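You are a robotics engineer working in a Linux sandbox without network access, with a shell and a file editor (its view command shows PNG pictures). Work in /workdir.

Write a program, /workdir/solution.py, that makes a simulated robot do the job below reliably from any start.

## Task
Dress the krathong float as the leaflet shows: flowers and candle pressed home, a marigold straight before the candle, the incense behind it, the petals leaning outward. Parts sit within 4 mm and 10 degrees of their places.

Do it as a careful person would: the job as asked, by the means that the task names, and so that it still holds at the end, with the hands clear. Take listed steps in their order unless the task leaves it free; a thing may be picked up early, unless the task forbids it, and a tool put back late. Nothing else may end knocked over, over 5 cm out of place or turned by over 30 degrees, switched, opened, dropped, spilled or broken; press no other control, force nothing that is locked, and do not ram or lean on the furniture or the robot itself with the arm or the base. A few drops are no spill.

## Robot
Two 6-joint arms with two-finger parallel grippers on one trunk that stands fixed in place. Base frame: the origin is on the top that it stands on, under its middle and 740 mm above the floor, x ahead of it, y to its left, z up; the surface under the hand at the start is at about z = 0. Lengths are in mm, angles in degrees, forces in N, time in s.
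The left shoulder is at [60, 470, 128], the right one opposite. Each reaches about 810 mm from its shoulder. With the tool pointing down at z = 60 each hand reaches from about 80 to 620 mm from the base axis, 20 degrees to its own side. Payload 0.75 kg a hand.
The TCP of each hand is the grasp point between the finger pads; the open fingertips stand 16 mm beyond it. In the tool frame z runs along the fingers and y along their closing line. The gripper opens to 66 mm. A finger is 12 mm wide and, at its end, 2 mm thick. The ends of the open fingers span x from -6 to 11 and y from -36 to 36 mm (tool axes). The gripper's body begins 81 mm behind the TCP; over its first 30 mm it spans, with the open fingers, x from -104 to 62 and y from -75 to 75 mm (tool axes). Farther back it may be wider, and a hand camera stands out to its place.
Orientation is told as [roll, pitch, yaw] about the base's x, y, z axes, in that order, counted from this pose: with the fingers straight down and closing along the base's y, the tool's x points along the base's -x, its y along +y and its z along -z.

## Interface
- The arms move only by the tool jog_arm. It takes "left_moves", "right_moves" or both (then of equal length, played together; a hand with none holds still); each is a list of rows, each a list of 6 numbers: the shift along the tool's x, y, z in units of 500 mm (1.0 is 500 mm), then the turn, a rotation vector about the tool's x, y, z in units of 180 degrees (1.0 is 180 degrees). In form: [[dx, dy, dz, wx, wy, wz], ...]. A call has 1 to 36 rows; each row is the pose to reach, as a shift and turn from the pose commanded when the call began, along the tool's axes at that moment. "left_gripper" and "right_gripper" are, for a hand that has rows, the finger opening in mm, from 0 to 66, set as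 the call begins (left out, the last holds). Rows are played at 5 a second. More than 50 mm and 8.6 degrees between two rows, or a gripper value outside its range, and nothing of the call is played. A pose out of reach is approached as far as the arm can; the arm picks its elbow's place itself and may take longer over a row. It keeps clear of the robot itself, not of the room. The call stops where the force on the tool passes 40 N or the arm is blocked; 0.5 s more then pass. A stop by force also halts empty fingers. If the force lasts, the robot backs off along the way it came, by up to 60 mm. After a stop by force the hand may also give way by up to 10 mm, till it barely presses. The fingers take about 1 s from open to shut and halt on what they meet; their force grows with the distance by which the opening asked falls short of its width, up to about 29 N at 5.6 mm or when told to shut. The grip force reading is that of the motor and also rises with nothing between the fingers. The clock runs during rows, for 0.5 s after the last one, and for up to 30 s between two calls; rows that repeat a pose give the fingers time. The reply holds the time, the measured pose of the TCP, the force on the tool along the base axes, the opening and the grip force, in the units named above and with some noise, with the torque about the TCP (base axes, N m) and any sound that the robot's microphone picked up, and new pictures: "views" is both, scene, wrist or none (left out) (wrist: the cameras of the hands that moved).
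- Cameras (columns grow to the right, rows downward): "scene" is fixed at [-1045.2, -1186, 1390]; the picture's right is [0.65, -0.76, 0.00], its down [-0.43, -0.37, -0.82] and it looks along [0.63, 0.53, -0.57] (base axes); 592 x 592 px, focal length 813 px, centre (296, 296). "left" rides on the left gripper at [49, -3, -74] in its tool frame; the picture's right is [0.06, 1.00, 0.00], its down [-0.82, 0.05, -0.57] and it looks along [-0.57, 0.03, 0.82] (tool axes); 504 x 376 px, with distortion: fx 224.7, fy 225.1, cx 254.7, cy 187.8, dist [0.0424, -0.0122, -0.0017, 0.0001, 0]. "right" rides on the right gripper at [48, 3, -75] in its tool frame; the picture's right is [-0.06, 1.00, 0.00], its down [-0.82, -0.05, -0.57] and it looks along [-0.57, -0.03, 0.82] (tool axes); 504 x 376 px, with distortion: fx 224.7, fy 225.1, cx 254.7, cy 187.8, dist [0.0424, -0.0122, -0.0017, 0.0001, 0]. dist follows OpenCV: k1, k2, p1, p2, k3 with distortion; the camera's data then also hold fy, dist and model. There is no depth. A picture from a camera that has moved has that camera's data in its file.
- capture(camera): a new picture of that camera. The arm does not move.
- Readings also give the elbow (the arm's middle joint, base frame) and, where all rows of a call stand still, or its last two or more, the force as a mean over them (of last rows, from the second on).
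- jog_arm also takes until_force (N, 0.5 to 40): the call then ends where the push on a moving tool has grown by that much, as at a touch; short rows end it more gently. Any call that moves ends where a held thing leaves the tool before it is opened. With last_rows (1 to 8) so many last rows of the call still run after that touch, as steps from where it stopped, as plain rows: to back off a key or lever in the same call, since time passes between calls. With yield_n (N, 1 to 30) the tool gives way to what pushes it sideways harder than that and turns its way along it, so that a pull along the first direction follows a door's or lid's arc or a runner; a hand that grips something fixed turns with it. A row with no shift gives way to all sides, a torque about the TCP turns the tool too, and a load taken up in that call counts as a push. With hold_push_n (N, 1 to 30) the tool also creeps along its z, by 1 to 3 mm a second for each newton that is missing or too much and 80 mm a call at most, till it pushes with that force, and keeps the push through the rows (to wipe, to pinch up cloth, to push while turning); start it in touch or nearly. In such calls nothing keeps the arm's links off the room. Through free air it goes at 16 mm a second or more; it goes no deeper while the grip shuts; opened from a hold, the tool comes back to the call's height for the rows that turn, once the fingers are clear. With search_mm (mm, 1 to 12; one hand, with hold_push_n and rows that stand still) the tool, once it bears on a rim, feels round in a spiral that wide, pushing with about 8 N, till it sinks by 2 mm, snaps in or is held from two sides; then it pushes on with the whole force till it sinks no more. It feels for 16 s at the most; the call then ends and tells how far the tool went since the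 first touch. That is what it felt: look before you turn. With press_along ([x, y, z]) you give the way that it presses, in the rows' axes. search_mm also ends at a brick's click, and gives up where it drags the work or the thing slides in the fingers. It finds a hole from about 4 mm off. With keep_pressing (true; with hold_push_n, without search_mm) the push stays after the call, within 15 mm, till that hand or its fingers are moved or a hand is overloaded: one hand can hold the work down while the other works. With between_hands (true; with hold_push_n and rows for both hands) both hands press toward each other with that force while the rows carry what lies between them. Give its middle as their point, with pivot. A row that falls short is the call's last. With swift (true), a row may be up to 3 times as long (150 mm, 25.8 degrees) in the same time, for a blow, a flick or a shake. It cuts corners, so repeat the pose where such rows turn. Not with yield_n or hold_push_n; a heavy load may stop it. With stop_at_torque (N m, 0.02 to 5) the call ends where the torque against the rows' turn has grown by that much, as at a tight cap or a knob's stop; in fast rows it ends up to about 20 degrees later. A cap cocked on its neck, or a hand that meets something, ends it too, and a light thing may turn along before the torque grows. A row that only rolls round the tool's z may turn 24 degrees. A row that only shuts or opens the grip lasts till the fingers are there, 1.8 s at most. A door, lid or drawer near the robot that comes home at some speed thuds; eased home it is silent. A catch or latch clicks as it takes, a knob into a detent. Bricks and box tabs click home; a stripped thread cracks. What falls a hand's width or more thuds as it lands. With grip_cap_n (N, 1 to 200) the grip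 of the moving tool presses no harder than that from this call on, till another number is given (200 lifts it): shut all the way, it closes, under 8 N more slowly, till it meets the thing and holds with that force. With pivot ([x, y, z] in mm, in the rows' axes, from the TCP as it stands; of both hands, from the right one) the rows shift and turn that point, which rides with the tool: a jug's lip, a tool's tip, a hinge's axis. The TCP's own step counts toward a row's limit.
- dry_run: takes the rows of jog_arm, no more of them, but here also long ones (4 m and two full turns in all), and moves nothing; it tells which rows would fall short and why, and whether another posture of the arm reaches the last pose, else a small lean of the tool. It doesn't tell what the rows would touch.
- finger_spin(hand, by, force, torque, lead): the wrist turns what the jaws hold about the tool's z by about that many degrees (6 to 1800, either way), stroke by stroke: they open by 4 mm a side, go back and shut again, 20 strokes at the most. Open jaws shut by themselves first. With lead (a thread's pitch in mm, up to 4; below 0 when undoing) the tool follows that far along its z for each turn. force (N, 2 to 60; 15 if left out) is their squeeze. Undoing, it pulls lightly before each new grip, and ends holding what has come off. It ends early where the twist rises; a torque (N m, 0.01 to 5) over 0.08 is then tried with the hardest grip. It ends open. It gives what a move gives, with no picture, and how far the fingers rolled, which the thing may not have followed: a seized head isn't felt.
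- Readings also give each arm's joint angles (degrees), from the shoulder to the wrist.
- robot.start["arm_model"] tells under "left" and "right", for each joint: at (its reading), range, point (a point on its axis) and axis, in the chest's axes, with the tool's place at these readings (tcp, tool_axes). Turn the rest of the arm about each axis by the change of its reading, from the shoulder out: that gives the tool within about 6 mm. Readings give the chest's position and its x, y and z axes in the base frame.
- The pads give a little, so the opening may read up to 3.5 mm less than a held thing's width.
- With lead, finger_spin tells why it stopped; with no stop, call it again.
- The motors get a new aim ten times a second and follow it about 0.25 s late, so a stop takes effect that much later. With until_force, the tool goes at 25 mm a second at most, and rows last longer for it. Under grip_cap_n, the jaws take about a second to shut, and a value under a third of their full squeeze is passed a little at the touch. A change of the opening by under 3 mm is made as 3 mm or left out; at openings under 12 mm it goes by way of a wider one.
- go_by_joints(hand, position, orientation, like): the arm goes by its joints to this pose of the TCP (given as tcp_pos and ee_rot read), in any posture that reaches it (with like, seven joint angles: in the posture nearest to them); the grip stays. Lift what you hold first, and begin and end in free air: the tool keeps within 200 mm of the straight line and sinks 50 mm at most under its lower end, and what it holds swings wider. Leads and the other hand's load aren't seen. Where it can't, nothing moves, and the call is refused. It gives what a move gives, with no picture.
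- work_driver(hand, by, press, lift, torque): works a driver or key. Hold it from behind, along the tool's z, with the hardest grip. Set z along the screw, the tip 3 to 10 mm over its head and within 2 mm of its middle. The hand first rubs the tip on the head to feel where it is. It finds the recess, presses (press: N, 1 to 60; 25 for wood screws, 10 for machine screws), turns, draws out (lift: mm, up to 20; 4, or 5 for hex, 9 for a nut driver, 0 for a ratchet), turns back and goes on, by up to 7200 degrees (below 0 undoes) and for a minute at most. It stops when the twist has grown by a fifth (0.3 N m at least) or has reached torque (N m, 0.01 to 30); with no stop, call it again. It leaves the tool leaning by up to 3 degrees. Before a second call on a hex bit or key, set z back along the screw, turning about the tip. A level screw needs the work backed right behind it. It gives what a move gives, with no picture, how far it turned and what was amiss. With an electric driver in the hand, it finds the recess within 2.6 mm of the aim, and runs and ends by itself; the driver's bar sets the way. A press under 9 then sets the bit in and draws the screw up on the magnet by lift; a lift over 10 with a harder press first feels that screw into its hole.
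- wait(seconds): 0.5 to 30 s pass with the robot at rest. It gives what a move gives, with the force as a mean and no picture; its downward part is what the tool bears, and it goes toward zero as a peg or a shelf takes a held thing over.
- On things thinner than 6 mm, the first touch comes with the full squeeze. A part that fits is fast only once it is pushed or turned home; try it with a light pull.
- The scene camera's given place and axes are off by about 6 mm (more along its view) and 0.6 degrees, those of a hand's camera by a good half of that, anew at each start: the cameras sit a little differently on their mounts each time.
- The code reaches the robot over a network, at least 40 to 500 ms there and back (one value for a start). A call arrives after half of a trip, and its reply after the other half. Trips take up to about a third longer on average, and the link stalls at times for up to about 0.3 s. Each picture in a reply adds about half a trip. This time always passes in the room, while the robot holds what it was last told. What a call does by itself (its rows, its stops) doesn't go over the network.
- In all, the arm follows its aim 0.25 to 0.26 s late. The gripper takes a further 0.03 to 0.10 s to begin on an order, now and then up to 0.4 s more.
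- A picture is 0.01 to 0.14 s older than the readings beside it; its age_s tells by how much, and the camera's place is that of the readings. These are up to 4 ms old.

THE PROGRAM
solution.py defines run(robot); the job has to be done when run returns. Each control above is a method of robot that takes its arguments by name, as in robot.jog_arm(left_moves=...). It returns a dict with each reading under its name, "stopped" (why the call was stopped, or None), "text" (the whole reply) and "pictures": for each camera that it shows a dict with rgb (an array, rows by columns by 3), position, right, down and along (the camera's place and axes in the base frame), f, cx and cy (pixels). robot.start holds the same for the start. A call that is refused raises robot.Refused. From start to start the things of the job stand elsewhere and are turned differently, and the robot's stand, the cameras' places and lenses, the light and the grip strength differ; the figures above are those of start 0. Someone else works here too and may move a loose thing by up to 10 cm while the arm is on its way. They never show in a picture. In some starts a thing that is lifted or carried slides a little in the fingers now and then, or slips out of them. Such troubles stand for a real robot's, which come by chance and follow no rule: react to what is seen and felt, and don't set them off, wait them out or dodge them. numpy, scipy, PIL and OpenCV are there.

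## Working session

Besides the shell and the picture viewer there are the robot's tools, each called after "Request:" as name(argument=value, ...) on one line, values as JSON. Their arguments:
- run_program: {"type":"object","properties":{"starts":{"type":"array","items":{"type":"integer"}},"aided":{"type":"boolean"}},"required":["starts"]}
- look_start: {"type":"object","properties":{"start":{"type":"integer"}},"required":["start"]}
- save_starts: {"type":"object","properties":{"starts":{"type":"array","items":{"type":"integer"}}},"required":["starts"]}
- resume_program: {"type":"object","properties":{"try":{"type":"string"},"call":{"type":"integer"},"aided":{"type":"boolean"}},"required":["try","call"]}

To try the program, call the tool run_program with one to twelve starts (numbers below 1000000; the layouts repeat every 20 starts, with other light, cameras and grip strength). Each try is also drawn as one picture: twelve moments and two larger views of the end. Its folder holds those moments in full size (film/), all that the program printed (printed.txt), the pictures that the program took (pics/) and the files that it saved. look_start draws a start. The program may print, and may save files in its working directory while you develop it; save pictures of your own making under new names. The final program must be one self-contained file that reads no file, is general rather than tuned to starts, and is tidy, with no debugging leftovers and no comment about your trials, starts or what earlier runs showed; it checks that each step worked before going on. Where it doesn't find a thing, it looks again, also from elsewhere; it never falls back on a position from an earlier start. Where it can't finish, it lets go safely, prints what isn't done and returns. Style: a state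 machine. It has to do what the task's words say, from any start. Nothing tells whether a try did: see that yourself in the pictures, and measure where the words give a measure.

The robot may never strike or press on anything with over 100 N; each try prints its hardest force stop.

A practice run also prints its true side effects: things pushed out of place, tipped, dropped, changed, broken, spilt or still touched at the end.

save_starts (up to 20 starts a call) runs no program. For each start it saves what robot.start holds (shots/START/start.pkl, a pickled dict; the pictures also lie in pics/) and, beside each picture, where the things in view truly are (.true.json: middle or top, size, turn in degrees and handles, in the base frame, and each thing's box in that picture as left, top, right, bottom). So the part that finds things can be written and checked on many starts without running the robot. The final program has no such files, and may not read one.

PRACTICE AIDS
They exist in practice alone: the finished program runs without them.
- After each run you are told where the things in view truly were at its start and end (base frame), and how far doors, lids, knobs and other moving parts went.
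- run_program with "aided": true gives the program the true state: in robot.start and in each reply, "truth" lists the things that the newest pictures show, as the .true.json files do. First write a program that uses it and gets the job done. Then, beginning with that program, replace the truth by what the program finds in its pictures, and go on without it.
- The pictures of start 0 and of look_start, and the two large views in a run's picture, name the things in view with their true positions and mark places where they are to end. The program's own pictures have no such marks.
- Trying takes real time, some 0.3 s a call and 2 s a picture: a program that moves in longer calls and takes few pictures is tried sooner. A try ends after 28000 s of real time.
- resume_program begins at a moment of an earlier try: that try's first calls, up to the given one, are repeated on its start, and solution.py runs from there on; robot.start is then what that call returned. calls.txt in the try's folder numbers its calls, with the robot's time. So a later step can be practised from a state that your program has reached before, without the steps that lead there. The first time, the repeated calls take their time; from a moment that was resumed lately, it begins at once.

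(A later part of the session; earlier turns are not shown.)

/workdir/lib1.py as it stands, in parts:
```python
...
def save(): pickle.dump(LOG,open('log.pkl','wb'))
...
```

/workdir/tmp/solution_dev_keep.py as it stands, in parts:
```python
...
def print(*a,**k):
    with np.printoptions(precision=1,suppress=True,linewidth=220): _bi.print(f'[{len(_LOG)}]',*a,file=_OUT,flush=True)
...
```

Request:
run_program(starts=[724,725,726,727,728,729,730,731,732,733,734,735])

```text
start 724: the program ran to its end; ended at 904 s after 548 calls; force stops 0; side effects: none; picture: runs/078_start724/film.png
truly, at the start (base frame, mm): banana trunk slice middle [357.0, 110.0, 18.0], turned -7.0 degrees; folded leaf petal middle [154.0, 364.0, 50.0], turned -73.0 degrees; folded leaf petal middle [180.0, 277.0, 50.0], turned -73.0 degrees; folded leaf petal middle [210.0, 380.0, 50.0], turned -73.0 degrees; folded leaf petal middle [236.0, 294.0, 50.0], turned -73.0 degrees; folded leaf petal middle [266.0, 397.0, 50.0], turned -73.0 degrees; folded leaf petal middle [291.0, 310.0, 50.0], turned -73.0 degrees; folded leaf petal middle [321.0, 413.0, 50.0], turned -73.0 degrees; folded leaf petal middle [347.0, 327.0, 50.0], turned -73.0 degrees; incense stick middle [262.0, -271.0, 74.0], turned -100.0 degrees; incense stick middle [312.0, -279.0, 74.0], turned -100.0 degrees; incense stick middle [361.0, -288.0, 74.0], turned -100.0 degrees; marigold flower middle [248.0, -35.0, 28.0], turned -113.0 degrees; globe amaranth flower middle [226.0, -86.0, 27.0], turned -113.0 degrees; marigold flower middle [298.0, -56.0, 28.0], turned -113.0 degrees; globe amaranth flower middle [277.0, -107.0, 27.0], turned -113.0 degrees
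truly, at the end (base frame, mm): banana trunk slice middle [249.0, 122.0, 18.0], turned -36.0 degrees; folded leaf petal middle [229.0, 37.0, 60.0], turned -13.0 degrees; folded leaf petal middle [165.0, 142.0, 60.0], turned -103.0 degrees; folded leaf petal middle [176.0, 76.0, 60.0], turned -58.0 degrees; folded leaf petal middle [334.0, 101.0, 60.0], turned 77.0 degrees; folded leaf petal middle [296.0, 48.0, 60.0], turned 32.0 degrees; folded leaf petal middle [203.0, 196.0, 60.0], turned -148.0 degrees; folded leaf petal middle [270.0, 206.0, 60.0], turned 167.0 degrees; folded leaf petal middle [324.0, 167.0, 60.0], turned 122.0 degrees; incense stick middle [272.0, 125.0, 84.0], turned -163.0 degrees; incense stick middle [244.0, 145.0, 84.0], turned 93.0 degrees; incense stick middle [264.0, 137.0, 84.0], turned 172.0 degrees; marigold flower middle [218.0, 79.0, 38.0], turned 118.0 degrees; globe amaranth flower middle [302.0, 130.0, 37.0], turned 161.0 degrees; marigold flower middle [206.0, 153.0, 38.0], turned 23.0 degrees; globe amaranth flower middle [197.0, 113.0, 37.0], turned -54.0 degrees

start 725: the program ran to its end; ended at 926 s after 569 calls; force stops 0; side effects: none; picture: runs/078_start725/film.png
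truly, at the start (base frame, mm): banana trunk slice middle [375.0, 156.0, 18.0], turned 167.0 degrees; folded leaf petal middle [217.0, 412.0, 50.0], turned -82.0 degrees; folded leaf petal middle [230.0, 323.0, 50.0], turned -82.0 degrees; folded leaf petal middle [274.0, 420.0, 50.0], turned -82.0 degrees; folded leaf petal middle [287.0, 331.0, 50.0], turned -82.0 degrees; folded leaf petal middle [331.0, 429.0, 50.0], turned -82.0 degrees; folded leaf petal middle [345.0, 340.0, 50.0], turned -82.0 degrees; folded leaf petal middle [389.0, 437.0, 50.0], turned -82.0 degrees; folded leaf petal middle [402.0, 348.0, 50.0], turned -82.0 degrees; incense stick middle [314.0, -248.0, 74.0], turned -85.0 degrees; incense stick middle [364.0, -244.0, 74.0], turned -85.0 degrees; incense stick middle [414.0, -240.0, 74.0], turned -85.0 degrees; marigold flower middle [283.0, -42.0, 28.0], turned -94.0 degrees; globe amaranth flower middle [279.0, -97.0, 27.0], turned -94.0 degrees; marigold flower middle [338.0, -45.0, 28.0], turned -94.0 degrees; globe amaranth flower middle [334.0, -100.0, 27.0], turned -94.0 degrees
truly, at the end (base frame, mm): banana trunk slice middle [237.0, 106.0, 18.0], turned 143.0 degrees; folded leaf petal middle [215.0, 22.0, 60.0], turned -14.0 degrees; folded leaf petal middle [281.0, 32.0, 60.0], turned 31.0 degrees; folded leaf petal middle [162.0, 62.0, 60.0], turned -59.0 degrees; folded leaf petal middle [193.0, 181.0, 60.0], turned -149.0 degrees; folded leaf petal middle [321.0, 84.0, 60.0], turned 76.0 degrees; folded leaf petal middle [311.0, 150.0, 60.0], turned 121.0 degrees; folded leaf petal middle [152.0, 128.0, 60.0], turned -104.0 degrees; folded leaf petal middle [259.0, 190.0, 60.0], turned 166.0 degrees; incense stick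 middle [212.0, 110.0, 84.0], turned 77.0 degrees; incense stick middle [243.0, 90.0, 84.0], turned -120.0 degrees; incense stick middle [223.0, 88.0, 84.0], turned -112.0 degrees; marigold flower middle [268.0, 149.0, 38.0], turned 130.0 degrees; globe amaranth flower middle [229.0, 159.0, 37.0], turned 120.0 degrees; marigold flower middle [279.0, 75.0, 38.0], turned 18.0 degrees; globe amaranth flower middle [184.0, 99.0, 37.0], turned 27.0 degrees

start 726: the program ran to its end; ended at 999 s after 598 calls; force stops 0; side effects: none; picture: runs/078_start726/film.png
truly, at the start (base frame, mm): banana trunk slice middle [344.0, 40.0, 18.0], turned 107.0 degrees; folded leaf petal middle [152.0, 329.0, 50.0], turned -93.0 degrees; folded leaf petal middle [147.0, 239.0, 50.0], turned -93.0 degrees; folded leaf petal middle [210.0, 326.0, 50.0], turned -93.0 degrees; folded leaf petal middle [205.0, 236.0, 50.0], turned -93.0 degrees; folded leaf petal middle [267.0, 323.0, 50.0], turned -93.0 degrees; folded leaf petal middle [263.0, 233.0, 50.0], turned -93.0 degrees; folded leaf petal middle [325.0, 319.0, 50.0], turned -93.0 degrees; folded leaf petal middle [321.0, 230.0, 50.0], turned -93.0 degrees; incense stick middle [243.0, -327.0, 74.0], turned -78.0 degrees; incense stick middle [292.0, -317.0, 74.0], turned -78.0 degrees; incense stick middle [341.0, -306.0, 74.0], turned -78.0 degrees; marigold flower middle [183.0, -152.0, 28.0], turned -89.0 degrees; globe amaranth flower middle [184.0, -207.0, 27.0], turned -89.0 degrees; marigold flower middle [238.0, -151.0, 28.0], turned -89.0 degrees; globe amaranth flower middle [239.0, -206.0, 27.0], turned -89.0 degrees
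truly, at the end (base frame, mm): banana trunk slice middle [264.0, 87.0, 18.0], turned 117.0 degrees; folded leaf petal middle [207.0, 22.0, 60.0], turned -41.0 degrees; folded leaf petal middle [198.0, 143.0, 60.0], turned -131.0 degrees; folded leaf petal middle [271.0, 1.0, 60.0], turned 4.0 degrees; folded leaf petal middle [351.0, 93.0, 60.0], turned 94.0 degrees; folded leaf petal middle [177.0, 80.0, 60.0], turned -86.0 degrees; folded leaf petal middle [257.0, 174.0, 60.0], turned -176.0 degrees; folded leaf petal middle [330.0, 31.0, 60.0], turned 49.0 degrees; folded leaf petal middle [321.0, 153.0, 60.0], turned 139.0 degrees; incense stick middle [259.0, 68.0, 84.0], turned -87.0 degrees; incense stick middle [244.0, 81.0, 84.0], turned -130.0 degrees; incense stick middle [248.0, 95.0, 84.0], turned -176.0 degrees; marigold flower middle [311.0, 111.0, 38.0], turned 103.0 degrees; globe amaranth flower middle [280.0, 137.0, 37.0], turned -138.0 degrees; marigold flower middle [288.0, 40.0, 38.0], turned -101.0 degrees; globe amaranth flower middle [248.0, 37.0, 37.0], turned -31.0 degrees

start 727: the program ran to its end; ended at 1081 s after 557 calls; force stops 0; side effects: none; picture: runs/078_start727/film.png
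truly, at the start (base frame, mm): banana trunk slice middle [326.0, 93.0, 18.0], turned 166.0 degrees; folded leaf petal middle [258.0, 414.0, 50.0], turned -105.0 degrees; folded leaf petal middle [235.0, 327.0, 50.0], turned -105.0 degrees; folded leaf petal middle [314.0, 399.0, 50.0], turned -105.0 degrees; folded leaf petal middle [291.0, 312.0, 50.0], turned -105.0 degrees; folded leaf petal middle [370.0, 384.0, 50.0], turned -105.0 degrees; folded leaf petal middle [347.0, 297.0, 50.0], turned -105.0 degrees; folded leaf petal middle [426.0, 369.0, 50.0], turned -105.0 degrees; folded leaf petal middle [403.0, 282.0, 50.0], turned -105.0 degrees; incense stick middle [335.0, -301.0, 74.0], turned -69.0 degrees; incense stick middle [381.0, -283.0, 74.0], turned -69.0 degrees; incense stick middle [428.0, -265.0, 74.0], turned -69.0 degrees; marigold flower middle [271.0, -130.0, 28.0], turned -85.0 degrees; globe amaranth flower middle [275.0, -185.0, 27.0], turned -85.0 degrees; marigold flower middle [326.0, -126.0, 28.0], turned -85.0 degrees; globe amaranth flower middle [330.0, -181.0, 27.0], turned -85.0 degrees
truly, at the end (base frame, mm): banana trunk slice middle [229.0, 107.0, 18.0], turned 163.0 degrees; folded leaf petal middle [238.0, 20.0, 60.0], turned 6.0 degrees; folded leaf petal middle [174.0, 39.0, 60.0], turned -39.0 degrees; folded leaf petal middle [296.0, 52.0, 60.0], turned 51.0 degrees; folded leaf petal middle [161.0, 161.0, 60.0], turned -129.0 degrees; folded leaf petal middle [315.0, 116.0, 60.0], turned 96.0 degrees; folded leaf petal middle [284.0, 174.0, 60.0], turned 141.0 degrees; folded leaf petal middle [220.0, 193.0, 60.0], turned -174.0 degrees; incense stick middle [243.0, 87.0, 84.0], turned 95.0 degrees; incense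 stick middle [220.0, 91.0, 84.0], turned 8.0 degrees; incense stick middle [205.0, 98.0, 84.0], turned -24.0 degrees; marigold flower middle [244.0, 158.0, 38.0], turned 93.0 degrees; globe amaranth flower middle [203.0, 153.0, 37.0], turned 140.0 degrees; marigold flower middle [213.0, 56.0, 38.0], turned -109.0 degrees; globe amaranth flower middle [275.0, 132.0, 37.0], turned 106.0 degrees; marigold flower middle [279.0, 92.0, 38.0], turned -25.0 degrees

start 728: the program ran to its end; ended at 994 s after 561 calls; force stops 0; side effects: none; picture: runs/078_start728/film.png
truly, at the start (base frame, mm): banana trunk slice middle [422.0, 144.0, 18.0], turned -174.0 degrees; folded leaf petal middle [300.0, 496.0, 50.0], turned -126.0 degrees; folded leaf petal middle [246.0, 423.0, 50.0], turned -126.0 degrees; folded leaf petal middle [346.0, 461.0, 50.0], turned -126.0 degrees; folded leaf petal middle [293.0, 389.0, 50.0], turned -126.0 degrees; folded leaf petal middle [393.0, 427.0, 50.0], turned -126.0 degrees; folded leaf petal middle [340.0, 354.0, 50.0], turned -126.0 degrees; folded leaf petal middle [440.0, 393.0, 50.0], turned -126.0 degrees; folded leaf petal middle [386.0, 320.0, 50.0], turned -126.0 degrees; incense stick middle [319.0, -236.0, 74.0], turned -89.0 degrees; incense stick middle [369.0, -236.0, 74.0], turned -89.0 degrees; incense stick middle [419.0, -235.0, 74.0], turned -89.0 degrees; marigold flower middle [179.0, -83.0, 28.0], turned -70.0 degrees; globe amaranth flower middle [197.0, -135.0, 27.0], turned -70.0 degrees; marigold flower middle [230.0, -65.0, 28.0], turned -70.0 degrees; globe amaranth flower middle [249.0, -117.0, 27.0], turned -70.0 degrees
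truly, at the end (base frame, mm): banana trunk slice middle [234.0, 104.0, 18.0], turned 168.0 degrees; folded leaf petal middle [148.0, 88.0, 60.0], turned -80.0 degrees; folded leaf petal middle [185.0, 32.0, 60.0], turned -35.0 degrees; folded leaf petal middle [319.0, 119.0, 60.0], turned 100.0 degrees; folded leaf petal middle [249.0, 18.0, 60.0], turned 10.0 degrees; folded leaf petal middle [219.0, 189.0, 60.0], turned -170.0 degrees; folded leaf petal middle [305.0, 54.0, 60.0], turned 55.0 degrees; folded leaf petal middle [283.0, 175.0, 60.0], turned 145.0 degrees; folded leaf petal middle [162.0, 152.0, 60.0], turned -125.0 degrees; incense stick middle [250.0, 92.0, 84.0], turned 67.0 degrees; incense stick middle [230.0, 81.0, 84.0], turned -5.0 degrees; incense stick middle [217.0, 97.0, 84.0], turned -18.0 degrees; marigold flower middle [245.0, 155.0, 38.0], turned -179.0 degrees; globe amaranth flower middle [278.0, 132.0, 37.0], turned -145.0 degrees; marigold flower middle [223.0, 52.0, 38.0], turned 27.0 degrees; globe amaranth flower middle [263.0, 59.0, 37.0], turned 109.0 degrees

start 729: the program ran to its end; ended at 926 s after 561 calls; force stops 0; side effects: none; picture: runs/078_start729/film.png
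truly, at the start (base frame, mm): banana trunk slice middle [207.0, 30.0, 18.0], turned 23.0 degrees; folded leaf petal middle [203.0, 334.0, 50.0], turned -101.0 degrees; folded leaf petal middle [186.0, 245.0, 50.0], turned -101.0 degrees; folded leaf petal middle [260.0, 323.0, 50.0], turned -101.0 degrees; folded leaf petal middle [243.0, 234.0, 50.0], turned -101.0 degrees; folded leaf petal middle [317.0, 312.0, 50.0], turned -101.0 degrees; folded leaf petal middle [300.0, 224.0, 50.0], turned -101.0 degrees; folded leaf petal middle [374.0, 302.0, 50.0], turned -101.0 degrees; folded leaf petal middle [357.0, 213.0, 50.0], turned -101.0 degrees; incense stick middle [201.0, -312.0, 74.0], turned -91.0 degrees; incense stick middle [251.0, -313.0, 74.0], turned -91.0 degrees; incense stick middle [301.0, -313.0, 74.0], turned -91.0 degrees; marigold flower middle [179.0, -183.0, 28.0], turned -74.0 degrees; globe amaranth flower middle [194.0, -236.0, 27.0], turned -74.0 degrees; marigold flower middle [232.0, -168.0, 28.0], turned -74.0 degrees; globe amaranth flower middle [247.0, -221.0, 27.0], turned -74.0 degrees
truly, at the end (base frame, mm): banana trunk slice middle [222.0, 99.0, 18.0], turned 22.0 degrees; folded leaf petal middle [221.0, 12.0, 60.0], turned -1.0 degrees; folded leaf petal middle [283.0, 38.0, 60.0], turned 44.0 degrees; folded leaf petal middle [160.0, 39.0, 60.0], turned -46.0 degrees; folded leaf petal middle [309.0, 98.0, 60.0], turned 89.0 degrees; folded leaf petal middle [135.0, 100.0, 60.0], turned -91.0 degrees; folded leaf petal middle [162.0, 161.0, 60.0], turned -136.0 degrees; folded leaf petal middle [284.0, 160.0, 60.0], turned 134.0 degrees; folded leaf petal middle [224.0, 186.0, 60.0], turned 179.0 degrees; incense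 stick middle [204.0, 105.0, 84.0], turned 130.0 degrees; incense stick middle [218.0, 120.0, 84.0], turned 97.0 degrees; incense stick middle [235.0, 121.0, 84.0], turned 101.0 degrees; marigold flower middle [271.0, 119.0, 38.0], turned 123.0 degrees; globe amaranth flower middle [201.0, 51.0, 37.0], turned 141.0 degrees; marigold flower middle [242.0, 50.0, 38.0], turned 91.0 degrees; globe amaranth flower middle [271.0, 78.0, 37.0], turned 166.0 degrees

start 730: the program ran to its end; ended at 990 s after 579 calls; force stops 0; side effects: none; picture: runs/078_start730/film.png
truly, at the start (base frame, mm): banana trunk slice middle [222.0, -13.0, 18.0], turned 89.0 degrees; folded leaf petal middle [328.0, 276.0, 50.0], turned -99.0 degrees; folded leaf petal middle [314.0, 187.0, 50.0], turned -99.0 degrees; folded leaf petal middle [385.0, 268.0, 50.0], turned -99.0 degrees; folded leaf petal middle [372.0, 179.0, 50.0], turned -99.0 degrees; folded leaf petal middle [429.0, 170.0, 50.0], turned -99.0 degrees; folded leaf petal middle [500.0, 250.0, 50.0], turned -99.0 degrees; folded leaf petal middle [486.0, 161.0, 50.0], turned -99.0 degrees; incense stick middle [368.0, -369.0, 74.0], turned -63.0 degrees; incense stick middle [413.0, -346.0, 74.0], turned -63.0 degrees; incense stick middle [458.0, -323.0, 74.0], turned -63.0 degrees; marigold flower middle [282.0, -180.0, 28.0], turned -79.0 degrees; globe amaranth flower middle [293.0, -234.0, 27.0], turned -79.0 degrees; marigold flower middle [336.0, -170.0, 28.0], turned -79.0 degrees; globe amaranth flower middle [347.0, -223.0, 27.0], turned -79.0 degrees; marigold flower middle [390.0, -159.0, 28.0], turned -79.0 degrees
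truly, at the end (base frame, mm): banana trunk slice middle [135.0, 168.0, 18.0], turned 74.0 degrees; folded leaf petal middle [222.0, 177.0, 60.0], turned 97.0 degrees; folded leaf petal middle [190.0, 235.0, 60.0], turned 142.0 degrees; folded leaf petal middle [49.0, 157.0, 60.0], turned -83.0 degrees; folded leaf petal middle [125.0, 254.0, 60.0], turned -173.0 degrees; folded leaf petal middle [67.0, 222.0, 60.0], turned -128.0 degrees; folded leaf petal middle [82.0, 99.0, 60.0], turned -38.0 degrees; incense stick middle [122.0, 155.0, 84.0], turned 145.0 degrees; incense stick middle [115.0, 170.0, 84.0], turned 97.0 degrees; incense stick middle [129.0, 185.0, 84.0], turned 57.0 degrees; marigold flower middle [150.0, 219.0, 38.0], turned -170.0 degrees; globe amaranth flower middle [182.0, 193.0, 37.0], turned -45.0 degrees; marigold flower middle [84.0, 182.0, 38.0], turned -55.0 degrees; globe amaranth flower middle [110.0, 214.0, 37.0], turned -54.0 degrees; marigold flower middle [121.0, 117.0, 38.0], turned 86.0 degrees; globe amaranth flower middle [89.0, 142.0, 37.0], turned 46.0 degrees

start 731: the program ran to its end; ended at 1093 s after 561 calls; force stops 0; side effects: none; picture: runs/078_start731/film.png
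truly, at the start (base frame, mm): banana trunk slice middle [365.0, 4.0, 18.0], turned -77.0 degrees; folded leaf petal middle [261.0, 366.0, 50.0], turned -109.0 degrees; folded leaf petal middle [231.0, 281.0, 50.0], turned -109.0 degrees; folded leaf petal middle [315.0, 347.0, 50.0], turned -109.0 degrees; folded leaf petal middle [285.0, 262.0, 50.0], turned -109.0 degrees; folded leaf petal middle [370.0, 327.0, 50.0], turned -109.0 degrees; folded leaf petal middle [340.0, 242.0, 50.0], turned -109.0 degrees; folded leaf petal middle [425.0, 308.0, 50.0], turned -109.0 degrees; folded leaf petal middle [395.0, 223.0, 50.0], turned -109.0 degrees; incense stick middle [323.0, -354.0, 74.0], turned -96.0 degrees; incense stick middle [373.0, -359.0, 74.0], turned -96.0 degrees; incense stick middle [423.0, -364.0, 74.0], turned -96.0 degrees; marigold flower middle [167.0, -167.0, 28.0], turned -92.0 degrees; globe amaranth flower middle [165.0, -222.0, 27.0], turned -92.0 degrees; marigold flower middle [222.0, -170.0, 28.0], turned -92.0 degrees; globe amaranth flower middle [220.0, -225.0, 27.0], turned -92.0 degrees
truly, at the end (base frame, mm): banana trunk slice middle [198.0, 71.0, 18.0], turned -97.0 degrees; folded leaf petal middle [154.0, -4.0, 60.0], turned -30.0 degrees; folded leaf petal middle [221.0, -13.0, 60.0], turned 15.0 degrees; folded leaf petal middle [114.0, 48.0, 60.0], turned -75.0 degrees; folded leaf petal middle [122.0, 114.0, 60.0], turned -120.0 degrees; folded leaf petal middle [273.0, 27.0, 60.0], turned 60.0 degrees; folded leaf petal middle [281.0, 93.0, 60.0], turned 105.0 degrees; folded leaf petal middle [174.0, 155.0, 60.0], turned -165.0 degrees; folded leaf petal middle [241.0, 146.0, 60.0], turned 150.0 degrees; incense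 stick middle [209.0, 84.0, 84.0], turned 135.0 degrees; incense stick middle [214.0, 65.0, 84.0], turned 109.0 degrees; incense stick middle [210.0, 54.0, 84.0], turned 45.0 degrees; marigold flower middle [250.0, 64.0, 38.0], turned 93.0 degrees; globe amaranth flower middle [230.0, 29.0, 37.0], turned -151.0 degrees; marigold flower middle [145.0, 78.0, 38.0], turned 77.0 degrees; globe amaranth flower middle [156.0, 39.0, 37.0], turned -79.0 degrees

start 732: the program ran to its end; ended at 863 s after 541 calls; force stops 0; side effects: none; picture: runs/078_start732/film.png
truly, at the start (base frame, mm): banana trunk slice middle [404.0, 121.0, 18.0], turned 151.0 degrees; folded leaf petal middle [269.0, 394.0, 50.0], turned -87.0 degrees; folded leaf petal middle [274.0, 304.0, 50.0], turned -87.0 degrees; folded leaf petal middle [327.0, 397.0, 50.0], turned -87.0 degrees; folded leaf petal middle [331.0, 307.0, 50.0], turned -87.0 degrees; folded leaf petal middle [385.0, 400.0, 50.0], turned -87.0 degrees; folded leaf petal middle [389.0, 310.0, 50.0], turned -87.0 degrees; folded leaf petal middle [443.0, 402.0, 50.0], turned -87.0 degrees; folded leaf petal middle [447.0, 313.0, 50.0], turned -87.0 degrees; incense stick middle [237.0, -242.0, 74.0], turned -89.0 degrees; incense stick middle [287.0, -241.0, 74.0], turned -89.0 degrees; incense stick middle [337.0, -241.0, 74.0], turned -89.0 degrees; marigold flower middle [296.0, -73.0, 28.0], turned -80.0 degrees; globe amaranth flower middle [305.0, -127.0, 27.0], turned -80.0 degrees; marigold flower middle [350.0, -63.0, 28.0], turned -80.0 degrees; globe amaranth flower middle [359.0, -117.0, 27.0], turned -80.0 degrees
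truly, at the end (base frame, mm): banana trunk slice middle [242.0, 110.0, 18.0], turned 134.0 degrees; folded leaf petal middle [208.0, 30.0, 60.0], turned -23.0 degrees; folded leaf petal middle [322.0, 75.0, 60.0], turned 67.0 degrees; folded leaf petal middle [162.0, 77.0, 60.0], turned -68.0 degrees; folded leaf petal middle [162.0, 143.0, 60.0], turned -113.0 degrees; folded leaf petal middle [274.0, 29.0, 60.0], turned 22.0 degrees; folded leaf petal middle [323.0, 142.0, 60.0], turned 112.0 degrees; folded leaf petal middle [277.0, 189.0, 60.0], turned 157.0 degrees; folded leaf petal middle [210.0, 190.0, 60.0], turned -158.0 degrees; incense stick middle [217.0, 114.0, 84.0], turned 37.0 degrees; incense stick middle [227.0, 94.0, 84.0], turned 107.0 degrees; incense stick middle [248.0, 86.0, 84.0], turned 142.0 degrees; marigold flower middle [205.0, 148.0, 38.0], turned -34.0 degrees; globe amaranth flower middle [243.0, 163.0, 37.0], turned 15.0 degrees; marigold flower middle [280.0, 147.0, 38.0], turned -53.0 degrees; globe amaranth flower middle [295.0, 109.0, 37.0], turned 69.0 degrees

start 733: the program ran to its end; ended at 1004 s after 552 calls; force stops 0; side effects: none; picture: runs/078_start733/film.png
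truly, at the start (base frame, mm): banana trunk slice middle [321.0, 42.0, 18.0], turned -29.0 degrees; folded leaf petal middle [239.0, 386.0, 50.0], turned -118.0 degrees; folded leaf petal middle [196.0, 307.0, 50.0], turned -118.0 degrees; folded leaf petal middle [290.0, 359.0, 50.0], turned -118.0 degrees; folded leaf petal middle [248.0, 279.0, 50.0], turned -118.0 degrees; folded leaf petal middle [341.0, 332.0, 50.0], turned -118.0 degrees; folded leaf petal middle [299.0, 252.0, 50.0], turned -118.0 degrees; folded leaf petal middle [392.0, 304.0, 50.0], turned -118.0 degrees; folded leaf petal middle [350.0, 225.0, 50.0], turned -118.0 degrees; incense stick middle [385.0, -346.0, 74.0], turned -83.0 degrees; incense stick middle [435.0, -340.0, 74.0], turned -83.0 degrees; incense stick middle [484.0, -334.0, 74.0], turned -83.0 degrees; marigold flower middle [257.0, -175.0, 28.0], turned -92.0 degrees; globe amaranth flower middle [255.0, -230.0, 27.0], turned -92.0 degrees; marigold flower middle [312.0, -177.0, 28.0], turned -92.0 degrees; globe amaranth flower middle [310.0, -232.0, 27.0], turned -92.0 degrees
truly, at the end (base frame, mm): banana trunk slice middle [243.0, 118.0, 18.0], turned -20.0 degrees; folded leaf petal middle [246.0, 32.0, 60.0], turned 2.0 degrees; folded leaf petal middle [184.0, 55.0, 60.0], turned -43.0 degrees; folded leaf petal middle [307.0, 60.0, 60.0], turned 47.0 degrees; folded leaf petal middle [156.0, 115.0, 60.0], turned -88.0 degrees; folded leaf petal middle [302.0, 182.0, 60.0], turned 137.0 degrees; folded leaf petal middle [330.0, 121.0, 60.0], turned 92.0 degrees; folded leaf petal middle [240.0, 205.0, 60.0], turned -178.0 degrees; folded leaf petal middle [180.0, 178.0, 60.0], turned -133.0 degrees;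 incense stick middle [247.0, 134.0, 84.0], turned 152.0 degrees; incense stick middle [227.0, 136.0, 84.0], turned 5.0 degrees; incense stick middle [267.0, 125.0, 84.0], turned 61.0 degrees; marigold flower middle [261.0, 168.0, 38.0], turned -132.0 degrees; globe amaranth flower middle [195.0, 96.0, 37.0], turned 129.0 degrees; marigold flower middle [293.0, 100.0, 38.0], turned 36.0 degrees; globe amaranth flower middle [291.0, 141.0, 37.0], turned 71.0 degrees

start 734: the program ran to its end; ended at 996 s after 602 calls; force stops 0; side effects: none; picture: runs/078_start734/film.png
truly, at the start (base frame, mm): banana trunk slice middle [255.0, 78.0, 18.0], turned 104.0 degrees; folded leaf petal middle [180.0, 344.0, 50.0], turned -106.0 degrees; folded leaf petal middle [261.0, 414.0, 50.0], turned -106.0 degrees; folded leaf petal middle [236.0, 328.0, 50.0], turned -106.0 degrees; folded leaf petal middle [317.0, 398.0, 50.0], turned -106.0 degrees; folded leaf petal middle [292.0, 312.0, 50.0], turned -106.0 degrees; folded leaf petal middle [372.0, 382.0, 50.0], turned -106.0 degrees; folded leaf petal middle [347.0, 296.0, 50.0], turned -106.0 degrees; incense stick middle [275.0, -270.0, 74.0], turned -99.0 degrees; incense stick middle [324.0, -277.0, 74.0], turned -99.0 degrees; incense stick middle [374.0, -285.0, 74.0], turned -99.0 degrees; marigold flower middle [264.0, -72.0, 28.0], turned -95.0 degrees; globe amaranth flower middle [260.0, -127.0, 27.0], turned -95.0 degrees; marigold flower middle [319.0, -77.0, 28.0], turned -95.0 degrees; globe amaranth flower middle [315.0, -132.0, 27.0], turned -95.0 degrees; marigold flower middle [374.0, -82.0, 28.0], turned -95.0 degrees
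truly, at the end (base frame, mm): banana trunk slice middle [221.0, 106.0, 18.0], turned 99.0 degrees; folded leaf petal middle [199.0, 22.0, 60.0], turned -14.0 degrees; folded leaf petal middle [146.0, 62.0, 60.0], turned -59.0 degrees; folded leaf petal middle [265.0, 32.0, 60.0], turned 31.0 degrees; folded leaf petal middle [136.0, 127.0, 60.0], turned -104.0 degrees; folded leaf petal middle [295.0, 151.0, 60.0], turned 121.0 degrees; folded leaf petal middle [305.0, 85.0, 60.0], turned 76.0 degrees; folded leaf petal middle [242.0, 190.0, 60.0], turned 166.0 degrees; folded leaf petal middle [176.0, 181.0, 60.0], turned -149.0 degrees; incense stick middle [208.0, 87.0, 84.0], turned -144.0 degrees; incense stick middle [205.0, 101.0, 84.0], turned 170.0 degrees; incense stick middle [207.0, 126.0, 84.0], turned 129.0 degrees; marigold flower middle [213.0, 159.0, 38.0], turned 177.0 degrees; globe amaranth flower middle [252.0, 149.0, 37.0], turned -155.0 degrees; marigold flower middle [168.0, 98.0, 38.0], turned -45.0 degrees; globe amaranth flower middle [189.0, 64.0, 37.0], turned -49.0 degrees

start 735: the program ran to its end; ended at 938 s after 564 calls; force stops 0; side effects: none; picture: runs/078_start735/film.png
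truly, at the start (base frame, mm): banana trunk slice middle [216.0, 136.0, 18.0], turned 109.0 degrees; folded leaf petal middle [194.0, 407.0, 50.0], turned -84.0 degrees; folded leaf petal middle [252.0, 414.0, 50.0], turned -84.0 degrees; folded leaf petal middle [261.0, 324.0, 50.0], turned -84.0 degrees; folded leaf petal middle [309.0, 420.0, 50.0], turned -84.0 degrees; folded leaf petal middle [319.0, 330.0, 50.0], turned -84.0 degrees; folded leaf petal middle [367.0, 426.0, 50.0], turned -84.0 degrees; folded leaf petal middle [377.0, 337.0, 50.0], turned -84.0 degrees; incense stick middle [225.0, -247.0, 74.0], turned -73.0 degrees; incense stick middle [273.0, -232.0, 74.0], turned -73.0 degrees; incense stick middle [321.0, -217.0, 74.0], turned -73.0 degrees; marigold flower middle [182.0, -50.0, 28.0], turned -83.0 degrees; globe amaranth flower middle [189.0, -104.0, 27.0], turned -83.0 degrees; marigold flower middle [237.0, -43.0, 28.0], turned -83.0 degrees; globe amaranth flower middle [243.0, -98.0, 27.0], turned -83.0 degrees; marigold flower middle [291.0, -36.0, 28.0], turned -83.0 degrees
truly, at the end (base frame, mm): banana trunk slice middle [235.0, 87.0, 18.0], turned 110.0 degrees; folded leaf petal middle [232.0, 0.0, 60.0], turned -2.0 degrees; folded leaf petal middle [294.0, 23.0, 60.0], turned 43.0 degrees; folded leaf petal middle [172.0, 28.0, 60.0], turned -47.0 degrees; folded leaf petal middle [322.0, 84.0, 60.0], turned 88.0 degrees; folded leaf petal middle [148.0, 90.0, 60.0], turned -92.0 degrees; folded leaf petal middle [299.0, 146.0, 60.0], turned 133.0 degrees; folded leaf petal middle [176.0, 151.0, 60.0], turned -137.0 degrees; folded leaf petal middle [239.0, 174.0, 60.0], turned 178.0 degrees; incense stick middle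 [234.0, 65.0, 84.0], turned -125.0 degrees; incense stick middle [221.0, 82.0, 84.0], turned -156.0 degrees; incense stick middle [219.0, 103.0, 84.0], turned 179.0 degrees; marigold flower middle [217.0, 137.0, 38.0], turned -171.0 degrees; globe amaranth flower middle [187.0, 109.0, 37.0], turned 178.0 degrees; marigold flower middle [186.0, 69.0, 38.0], turned 24.0 degrees; globe amaranth flower middle [213.0, 39.0, 37.0], turned -47.0 degrees
```

```bash
cd /workdir; for d in runs/078_start*; do echo "== $d: $(cat $d/printed.txt | tr '\n' '|' | cut -c1-400)"; done; ls runs/078_start724 | head; cd tmp; python fin.py 078 2>&1 | tail -15
```

```text
== runs/078_start724: 
== runs/078_start725: 
== runs/078_start726: 
== runs/078_start727: 
== runs/078_start728: 
== runs/078_start729: 
== runs/078_start730: 
== runs/078_start731: 
== runs/078_start732: 
== runs/078_start733: 
== runs/078_start734: 
== runs/078_start735: 
calls.txt
film
film.png
pics
printed.txt
solution.py
Traceback (most recent call last):
  File "/workdir/tmp/fin.py", line 5, in <module>
    L=pickle.load(open(d+'/log.pkl','rb'))
                  ~~~~^^^^^^^^^^^^^^^^^^^
FileNotFoundError: [Errno 2] No such file or directory: '/workdir/runs/078_start724/log.pkl'
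```

```bash
cd /workdir && sed -n 1,330p solution.py
```

```text
"""Dress a krathong float with two arms, guided by the hand cameras."""
import contextlib
import copy
import itertools
import re
from dataclasses import dataclass

import cv2
import numpy as np
from scipy.optimize import least_squares
from scipy.spatial.transform import Rotation

# ---------------------------------------------------------------- geometry
# Lengths are in mm and angles in degrees. A pose is a 4 x 4 matrix.

UP = np.array([0.0, 0.0, 1.0])


def vec(*values):
    return np.array(values, float)


def length(v):
    return float(np.linalg.norm(v))


def unit(v):
    return np.asarray(v, float) / max(length(v), 1e-9)


def heading(v):
    return float(np.degrees(np.arctan2(v[1], v[0])))


def shift(x, y=None, z=None):
    pose = np.eye(4)
    pose[:3, 3] = x if y is None else (x, y, z)
    return pose


def _turn(i, j, angle):
    c, s = np.cos(np.radians(angle)), np.sin(np.radians(angle))
    pose = np.eye(4)
    pose[i, i], pose[i, j], pose[j, i], pose[j, j] = c, -s, s, c
    return pose


def rot_x(angle):
    return _turn(1, 2, angle)


def rot_y(angle):
    return _turn(2, 0, angle)


def rot_z(angle):
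    return _turn(0, 1, angle)


def rot(rotvec):
    pose = np.eye(4)
    pose[:3, :3] = cv2.Rodrigues(np.radians(np.asarray(rotvec, float)))[0]
    return pose


def rotvec_of(pose):
    return Rotation.from_matrix(pose[:3, :3]).as_rotvec(degrees=True)


def inverse(pose):
    out = np.eye(4)
    out[:3, :3] = pose[:3, :3].T
    out[:3, 3] = -pose[:3, :3].T @ pose[:3, 3]
    return out


def apply(pose, points):
    return np.asarray(points, float) @ pose[:3, :3].T + pose[:3, 3]


def nudge(pose, change, about=None):
    """The pose shifted by change[:3] and turned by change[3:], both along the outer axes."""
    about = pose[:3, 3] if about is None else about
    return shift(about + change[:3]) @ rot(change[3:]) @ shift(-about) @ pose


def difference(a, b):
    """The shift and turn that take pose b to pose a."""
    return np.r_[a[:3, 3] - b[:3, 3], rotvec_of(a @ inverse(b))]


def raised(pose, height):
    return shift(0, 0, height) @ pose


def flat(x, y, yaw):
    return shift(x, y, 0.0) @ rot_z(yaw)


def hand_pose(position, yaw, lean=0.0):
    """Fingers down with the camera looking toward yaw, leaning forward by lean."""
    return shift(position) @ rot_z(yaw) @ rot_y(180.0 - lean)


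# ---------------------------------------------------------------- the arms

UPPER_ARM, FOREARM, HAND = vec(60.0, 0.0, 300.0), 300.0, 199.7
JOINT_LOW = vec(-170, -98, 24, -165, -100, -168)
JOINT_HIGH = vec(170, 66, 160, 165, 121, 168)
STIFFNESS = np.radians(vec(43, 265, 227, 10.4, 37, 10.4))      # N m per degree
PLAY = vec(0.22, 0.7, 0.45, 0.05, 0.05, 0.35)                  # half the friction band, degrees


class Trouble(Exception):
    """A step did not work out; the text says how."""


class Arm:
    """One arm. Its poses are as the motors read them; see Hand for true ones."""

    def __init__(self, robot, side):
        self.robot, self.side = robot, side
        self.signs = vec(-1, 1, 1, -1, 1, -1) if side == "left" else np.ones(6)
        self.shoulder = robot.start["chest position"] + vec(*robot.start["arm_model"][side]["point"][1])
        self.take(robot.start)
        self.command = self.read.copy()
        self.snaps = 0              # the parts heard to snap in since the last check, less those heard to pop out
        self.popped_at = None       # the pose at the last pop
        self.sag = np.zeros(6)      # what the aim of each joint has to add for it to get there
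        self.load = np.zeros(6)     # where each joint's aim lies in its friction band, -1 to 1
        self.lags = []              # by how much the joints trailed their aims after each step of a creep

    def take(self, reply):
        def reading(name):
            return np.array(reply[f"{self.side}_{name}"], float)
        roll, pitch, yaw = reading("ee_rot")
        self.read = shift(reading("tcp_pos")) @ rot_z(yaw) @ rot_y(pitch) @ rot_x(roll) @ rot_y(180)
        self.joints = reading("joint angles")[[0, 1, 3, 4, 5, 6]] * self.signs
        self.force = reading("contact_force")
        self.width = float(reading("width"))
        self.reply = reply

    def listen(self):
        sounds = re.findall(r"\b(snap|pop)\b", self.reply["text"])
        self.snaps += sounds.count("snap") - sounds.count("pop")
        if "pop" in sounds:
            self.popped_at = self.read

    @property
    def snapped(self):
        return self.snaps > 0

    def frames(self, q):
        waist = shift(self.shoulder) @ rot_z(q[0])
        upper = waist @ rot_y(q[1])
        elbow = upper @ shift(UPPER_ARM) @ rot_y(q[2])
        roll = elbow @ shift(0, 0, FOREARM) @ rot_z(q[3])
        wrist = roll @ rot_y(q[4])
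        return waist, upper, elbow, roll, wrist, wrist @ shift(0, 0, HAND) @ rot_z(q[5])

    def forward(self, q):
        return self.frames(q)[-1]

    def solve(self, pose):
        """Joint angles for a pose, elbow up; the arm stretches toward one that is too far."""
        wrist = pose[:3, 3] - HAND * pose[:3, 2] - self.shoulder
        upper, offset = length(UPPER_ARM), np.arctan2(UPPER_ARM[0], UPPER_ARM[2])
        bend = np.arccos(np.clip((wrist @ wrist - upper ** 2 - FOREARM ** 2) / (2 * upper * FOREARM), -1, 1))
        lift = np.arctan2(length(wrist[:2]), wrist[2]) - np.arctan2(FOREARM * np.sin(bend),
                                                                    upper + FOREARM * np.cos(bend))
        q = [heading(wrist), np.degrees(lift - offset), np.degrees(bend + offset)]
        m = (rot_y(-q[1] - q[2]) @ rot_z(-q[0]) @ pose)[:3, :3]
        return np.r_[q, np.degrees([np.arctan2(m[1, 2], m[0, 2]), np.arccos(np.clip(m[2, 2], -1, 1)),
                                    np.arctan2(m[2, 1], -m[2, 0])])]

    def margin(self, pose):
        """Degrees by which the pose stays inside the joints' useful ranges."""
        q = self.solve(pose)
        return float(min((q - JOINT_LOW).min(), (JOINT_HIGH - q).min(), q[4] - 15.0))

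    def send(self, poses, grip=None, **options):
        """Play commanded poses as rows and keep track of the command and the joints' friction."""
        before, aim_before, self.lags = self.joints, self.solve(self.command), []
        steps = [inverse(self.command) @ pose for pose in poses]
        options[f"{self.side}_moves"] = [np.r_[s[:3, 3] / 500, rotvec_of(s) / 180].tolist() for s in steps]
        if grip is not None:
            options[f"{self.side}_gripper"] = float(grip)
        self.take(self.robot.jog_arm(**options))
        self.listen()
        if self.reply["stopped"] or "out of reach" in self.reply["text"]:
            self.command, self.load = self.read.copy(), np.zeros(6)
            raise Trouble(f"the {self.side} arm stopped: {self.reply['stopped'] or 'out of reach'}")
        self.command = poses[-1]
        slip = self.solve(self.command) - aim_before - (self.joints - before)
        self.load = np.clip(self.load + slip / PLAY, -1, 1)

    def play(self, aims, **options):
        """Command these joint angles in turn, in rows and calls of a size that the robot takes."""
        poses, last = [], self.command
        for goal in map(self.forward, aims):
            change = difference(goal, last)
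            count = int(max(length(change[:3]) / 48, length(change[3:]) / 8.4)) + 1
            poses += [nudge(last, change * k / count) for k in range(1, count + 1)]
            last = goal
        while poses:
            count = 1
            while count < min(len(poses), 36) and length(difference(poses[count], self.command)[3:]) < 165:
                count += 1
            self.send(poses[:count], **options)
            poses = poses[count:]

    def follow(self, path, touching=False, **options):
        """Pass through read poses, with each joint's aim led across its friction band."""
        q, load, aims = self.solve(self.read), self.load, []
        if not touching:
            self.sag = self.solve(self.command) - q - load * PLAY
        load = load * (np.abs([self.solve(pose) - q for pose in path]).max(axis=0) > 0.01)
        for pose in path:
            step = self.solve(pose) - q
            q, load = q + step, np.where(np.abs(step) > 0.05, np.sign(step), load)
            aims.append(q + self.sag + load * PLAY)
        self.play(aims, **options)
        self.load = load

    def bear(self, path, point, force, bias=0.0):
        """Pass through read poses while a point of the tool pushes with this force."""
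        aims = []
        for pose in path:
            q = self.solve(pose)
            torques = [np.cross(apply(pose, point) - frame[:3, 3], force) @ frame[:3, axis] / 1000
                       for frame, axis in zip(self.frames(q), (2, 1, 1, 2, 1, 2))]
            aims.append(q + self.sag + torques / STIFFNESS + np.sign(torques) * PLAY * (0, 1, 0, 0, 0, 0) + bias)
        self.play(aims)
        self.load = np.zeros(6)

    def lean_on(self, depth):
        """Aim the shoulder lower by about this much, to tell a joint that sticks from a touch."""
        reach = length((self.read[:3, 3] - self.shoulder)[:2])
        self.play([self.solve(self.command) + vec(0, np.degrees(depth / reach), 0, 0, 0, 0)] * 2)

    def relax(self):
        """Stop pushing, so slowly that the arm does not rebound, and stay in place."""
        aim, slack = self.solve(self.command), self.solve(self.read) + self.sag
        self.play([slack + (aim - slack) * share for share in (0.75, 0.5, 0.3, 0.15, 0.05, 0, 0)])
        self.load = np.zeros(6)

    def grip(self, opening, **options):
        self.send([self.command] * 2, grip=opening, **options)

    def straight(self, start, goal, step):
        """Poses on a straight line; the hand turns the way that its joints allow."""
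        q0, q1 = self.solve(start), self.solve(goal)
        turn = max(length(difference(goal, start)[3:]), abs(q1[5] - q0[5] - q1[0] + q0[0]))
        count = int(max(length(goal[:3, 3] - start[:3, 3]) / step, turn / 7.0)) + 1
        path = []
        for t in np.arange(1, count + 1) / count:
            pose = nudge(start, difference(goal, start) * t) if turn < 20 else self.forward(q0 + (q1 - q0) * t)
            pose[:3, 3] = start[:3, 3] * (1 - t) + goal[:3, 3] * t
            path.append(pose)
        return path


# ---------------------------------------------------------------- pictures

def ramp(value, zero, one):
    return np.clip((value - zero) / (one - zero), 0.0, 1.0)


def sample(image, pixels):
    """The image's values at any array of pixel positions."""
    pixels = np.asarray(pixels, np.float32)
    count = pixels.size // 2
    grid = np.zeros((count // 64 + 1, 64, 2), np.float32)
    grid.reshape(-1, 2)[:count] = pixels.reshape(-1, 2)
    values = cv2.remap(image, grid, None, cv2.INTER_LINEAR).reshape((-1,) + image.shape[2:])
    return values[:count].reshape(pixels.shape[:-1] + image.shape[2:])


class View:
    """An undistorted picture, its colours relative to the table's, and the camera's pose."""

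    def __init__(self, picture, pose, white):
        self.pose, self.focal = pose, picture["f"]
        self.centre = vec(picture["cx"], picture["cy"]) - 0.5
        lens = np.array([[self.focal, 0, self.centre[0]], [0, picture["fy"], self.centre[1]], [0, 0, 1]])
        self.matrix = lens.copy()
        self.matrix[1, 1] = self.focal
        self.size = vec(*picture["rgb"].shape[1::-1])
        maps = cv2.initUndistortRectifyMap(lens, np.asarray(picture["dist"], float), None, self.matrix,
                                           picture["rgb"].shape[1::-1], cv2.CV_32FC1)
        self.raw = cv2.remap(picture["rgb"].astype(np.float32), *maps, cv2.INTER_LINEAR)
        self.cover = []     # bodies close before the camera: the fingers and what they hold
        self.paint(white)

    def paint(self, white):
        self.rgb = self.raw / np.float32(white)
        self.masks, self.marks = {}, None
        red, green, blue = np.moveaxis(cv2.GaussianBlur(self.rgb, (0, 0), 0.7) + 0.015, 2, 0)
        self.bright = np.maximum(np.maximum(red, green), blue)
        self.red, self.blue = np.log(red / green), np.log(blue / green)

    def mask(self, colour):
        """How surely each pixel has this colour, from 0 to 1."""
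        if colour not in self.masks:
            self.masks[colour] = np.minimum.reduce(COLOURS[colour](self)).astype(np.float32)
        return self.masks[colour]

    def project(self, points):
        local = apply(inverse(self.pose), points)
        return local[..., :2] / np.maximum(local[..., 2:], 1.0) * self.focal + self.centre

    def shows(self, pixels, border=4):
        return ((pixels > border) & (pixels < self.size - 1 - border)).all(axis=-1)

    def share(self, colour, points):
        """How much of the colour shows at each point."""
        return sample(self.mask(colour), self.project(points))

    def free_of(self, bodies):
        """A mask of what neither these convex bodies nor the hand hide."""
        free = 1 - cv2.morphologyEx(self.mask("black"), cv2.MORPH_OPEN, np.ones((15, 15), np.uint8))
        for body in self.cover + bodies:
            pixels = self.project(body)
            if np.abs(pixels).max() < 5000:
                cv2.fillConvexPoly(free, cv2.convexHull(np.round(pixels).astype(np.int32)), 0.0)
        return cv2.erode(free, np.ones((5, 5), np.uint8))

    def in_sight(self, points, free):
        pixels = self.project(points)
        return self.shows(pixels, 10) & (sample(free, pixels) > 0.5)
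```

```bash
cd /workdir && ls runs/078_start730/film; python -c "
from PIL import Image
im=Image.open('runs/078_start730/film.png'); print(im.size)
import glob
for f in sorted(glob.glob('runs/078_start730/film/*')): print(f, Image.open(f).size)
"; tail -5 runs/078_start730/calls.txt; ls runs/078_start730/pics | tail -6
```

```text
00_0s.png
01_37s.png
02_75s.png
03_115s.png
04_165s.png
05_230s.png
06_322s.png
07_453s.png
08_627s.png
09_739s.png
10_871s.png
11_990s.png
(1280, 1000)
runs/078_start730/film/00_0s.png (640, 400)
runs/078_start730/film/01_37s.png (640, 400)
runs/078_start730/film/02_75s.png (640, 400)
runs/078_start730/film/03_115s.png (640, 400)
runs/078_start730/film/04_165s.png (640, 400)
runs/078_start730/film/05_230s.png (640, 400)
runs/078_start730/film/06_322s.png (640, 400)
runs/078_start730/film/07_453s.png (640, 400)
runs/078_start730/film/08_627s.png (640, 400)
runs/078_start730/film/09_739s.png (640, 400)
runs/078_start730/film/10_871s.png (640, 400)
runs/078_start730/film/11_990s.png (640, 400)
575 978.5 s jog_arm
576 980.1 s jog_arm
577 980.3 s capture
578 988.1 s jog_arm
579 990.4 s jog_arm
620_left.json
620_left.png
624_left.json
624_left.png
633_left.json
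633_left.png
```

View /workdir/runs/078_start730/film.png

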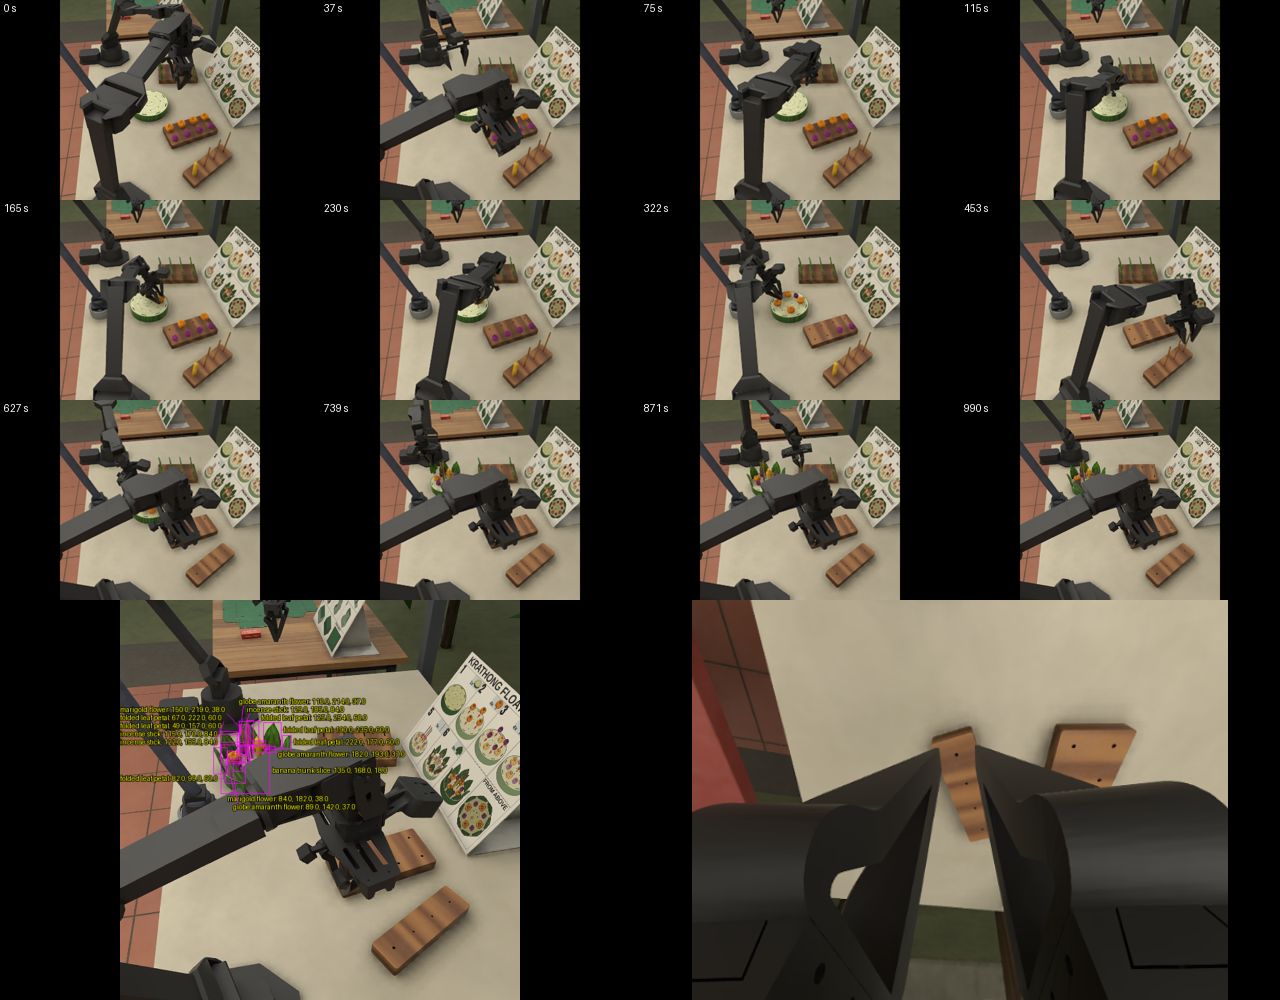

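```bash
cd /workdir && cat > tmp/last.py <<'E'
import sys,glob,os
from PIL import Image, ImageDraw
run=sys.argv[1]
ds=sorted(glob.glob(f'/workdir/runs/{run}_start*'))
W,H=420,313
out=Image.new('RGB',(W*4,H*((len(ds)+3)//4)))
for i,d in enumerate(ds):
    f=sorted(glob.glob(d+'/pics/*_left.png'),key=lambda p:int(os.path.basename(p).split('_')[0]))[-1]
    im=Image.open(f).convert('RGB')
    im=im.crop((92,20,412,258)).resize((W,H),Image.LANCZOS)
    ImageDraw.Draw(im).text((4,4),d.split('start')[-1],fill=(255,0,0))
    out.paste(im,(W*(i%4),H*(i//4)))
out.save('/workdir/tmp/a.jpg',quality=90)
E
python tmp/last.py 078
```

```text
(no output)
```

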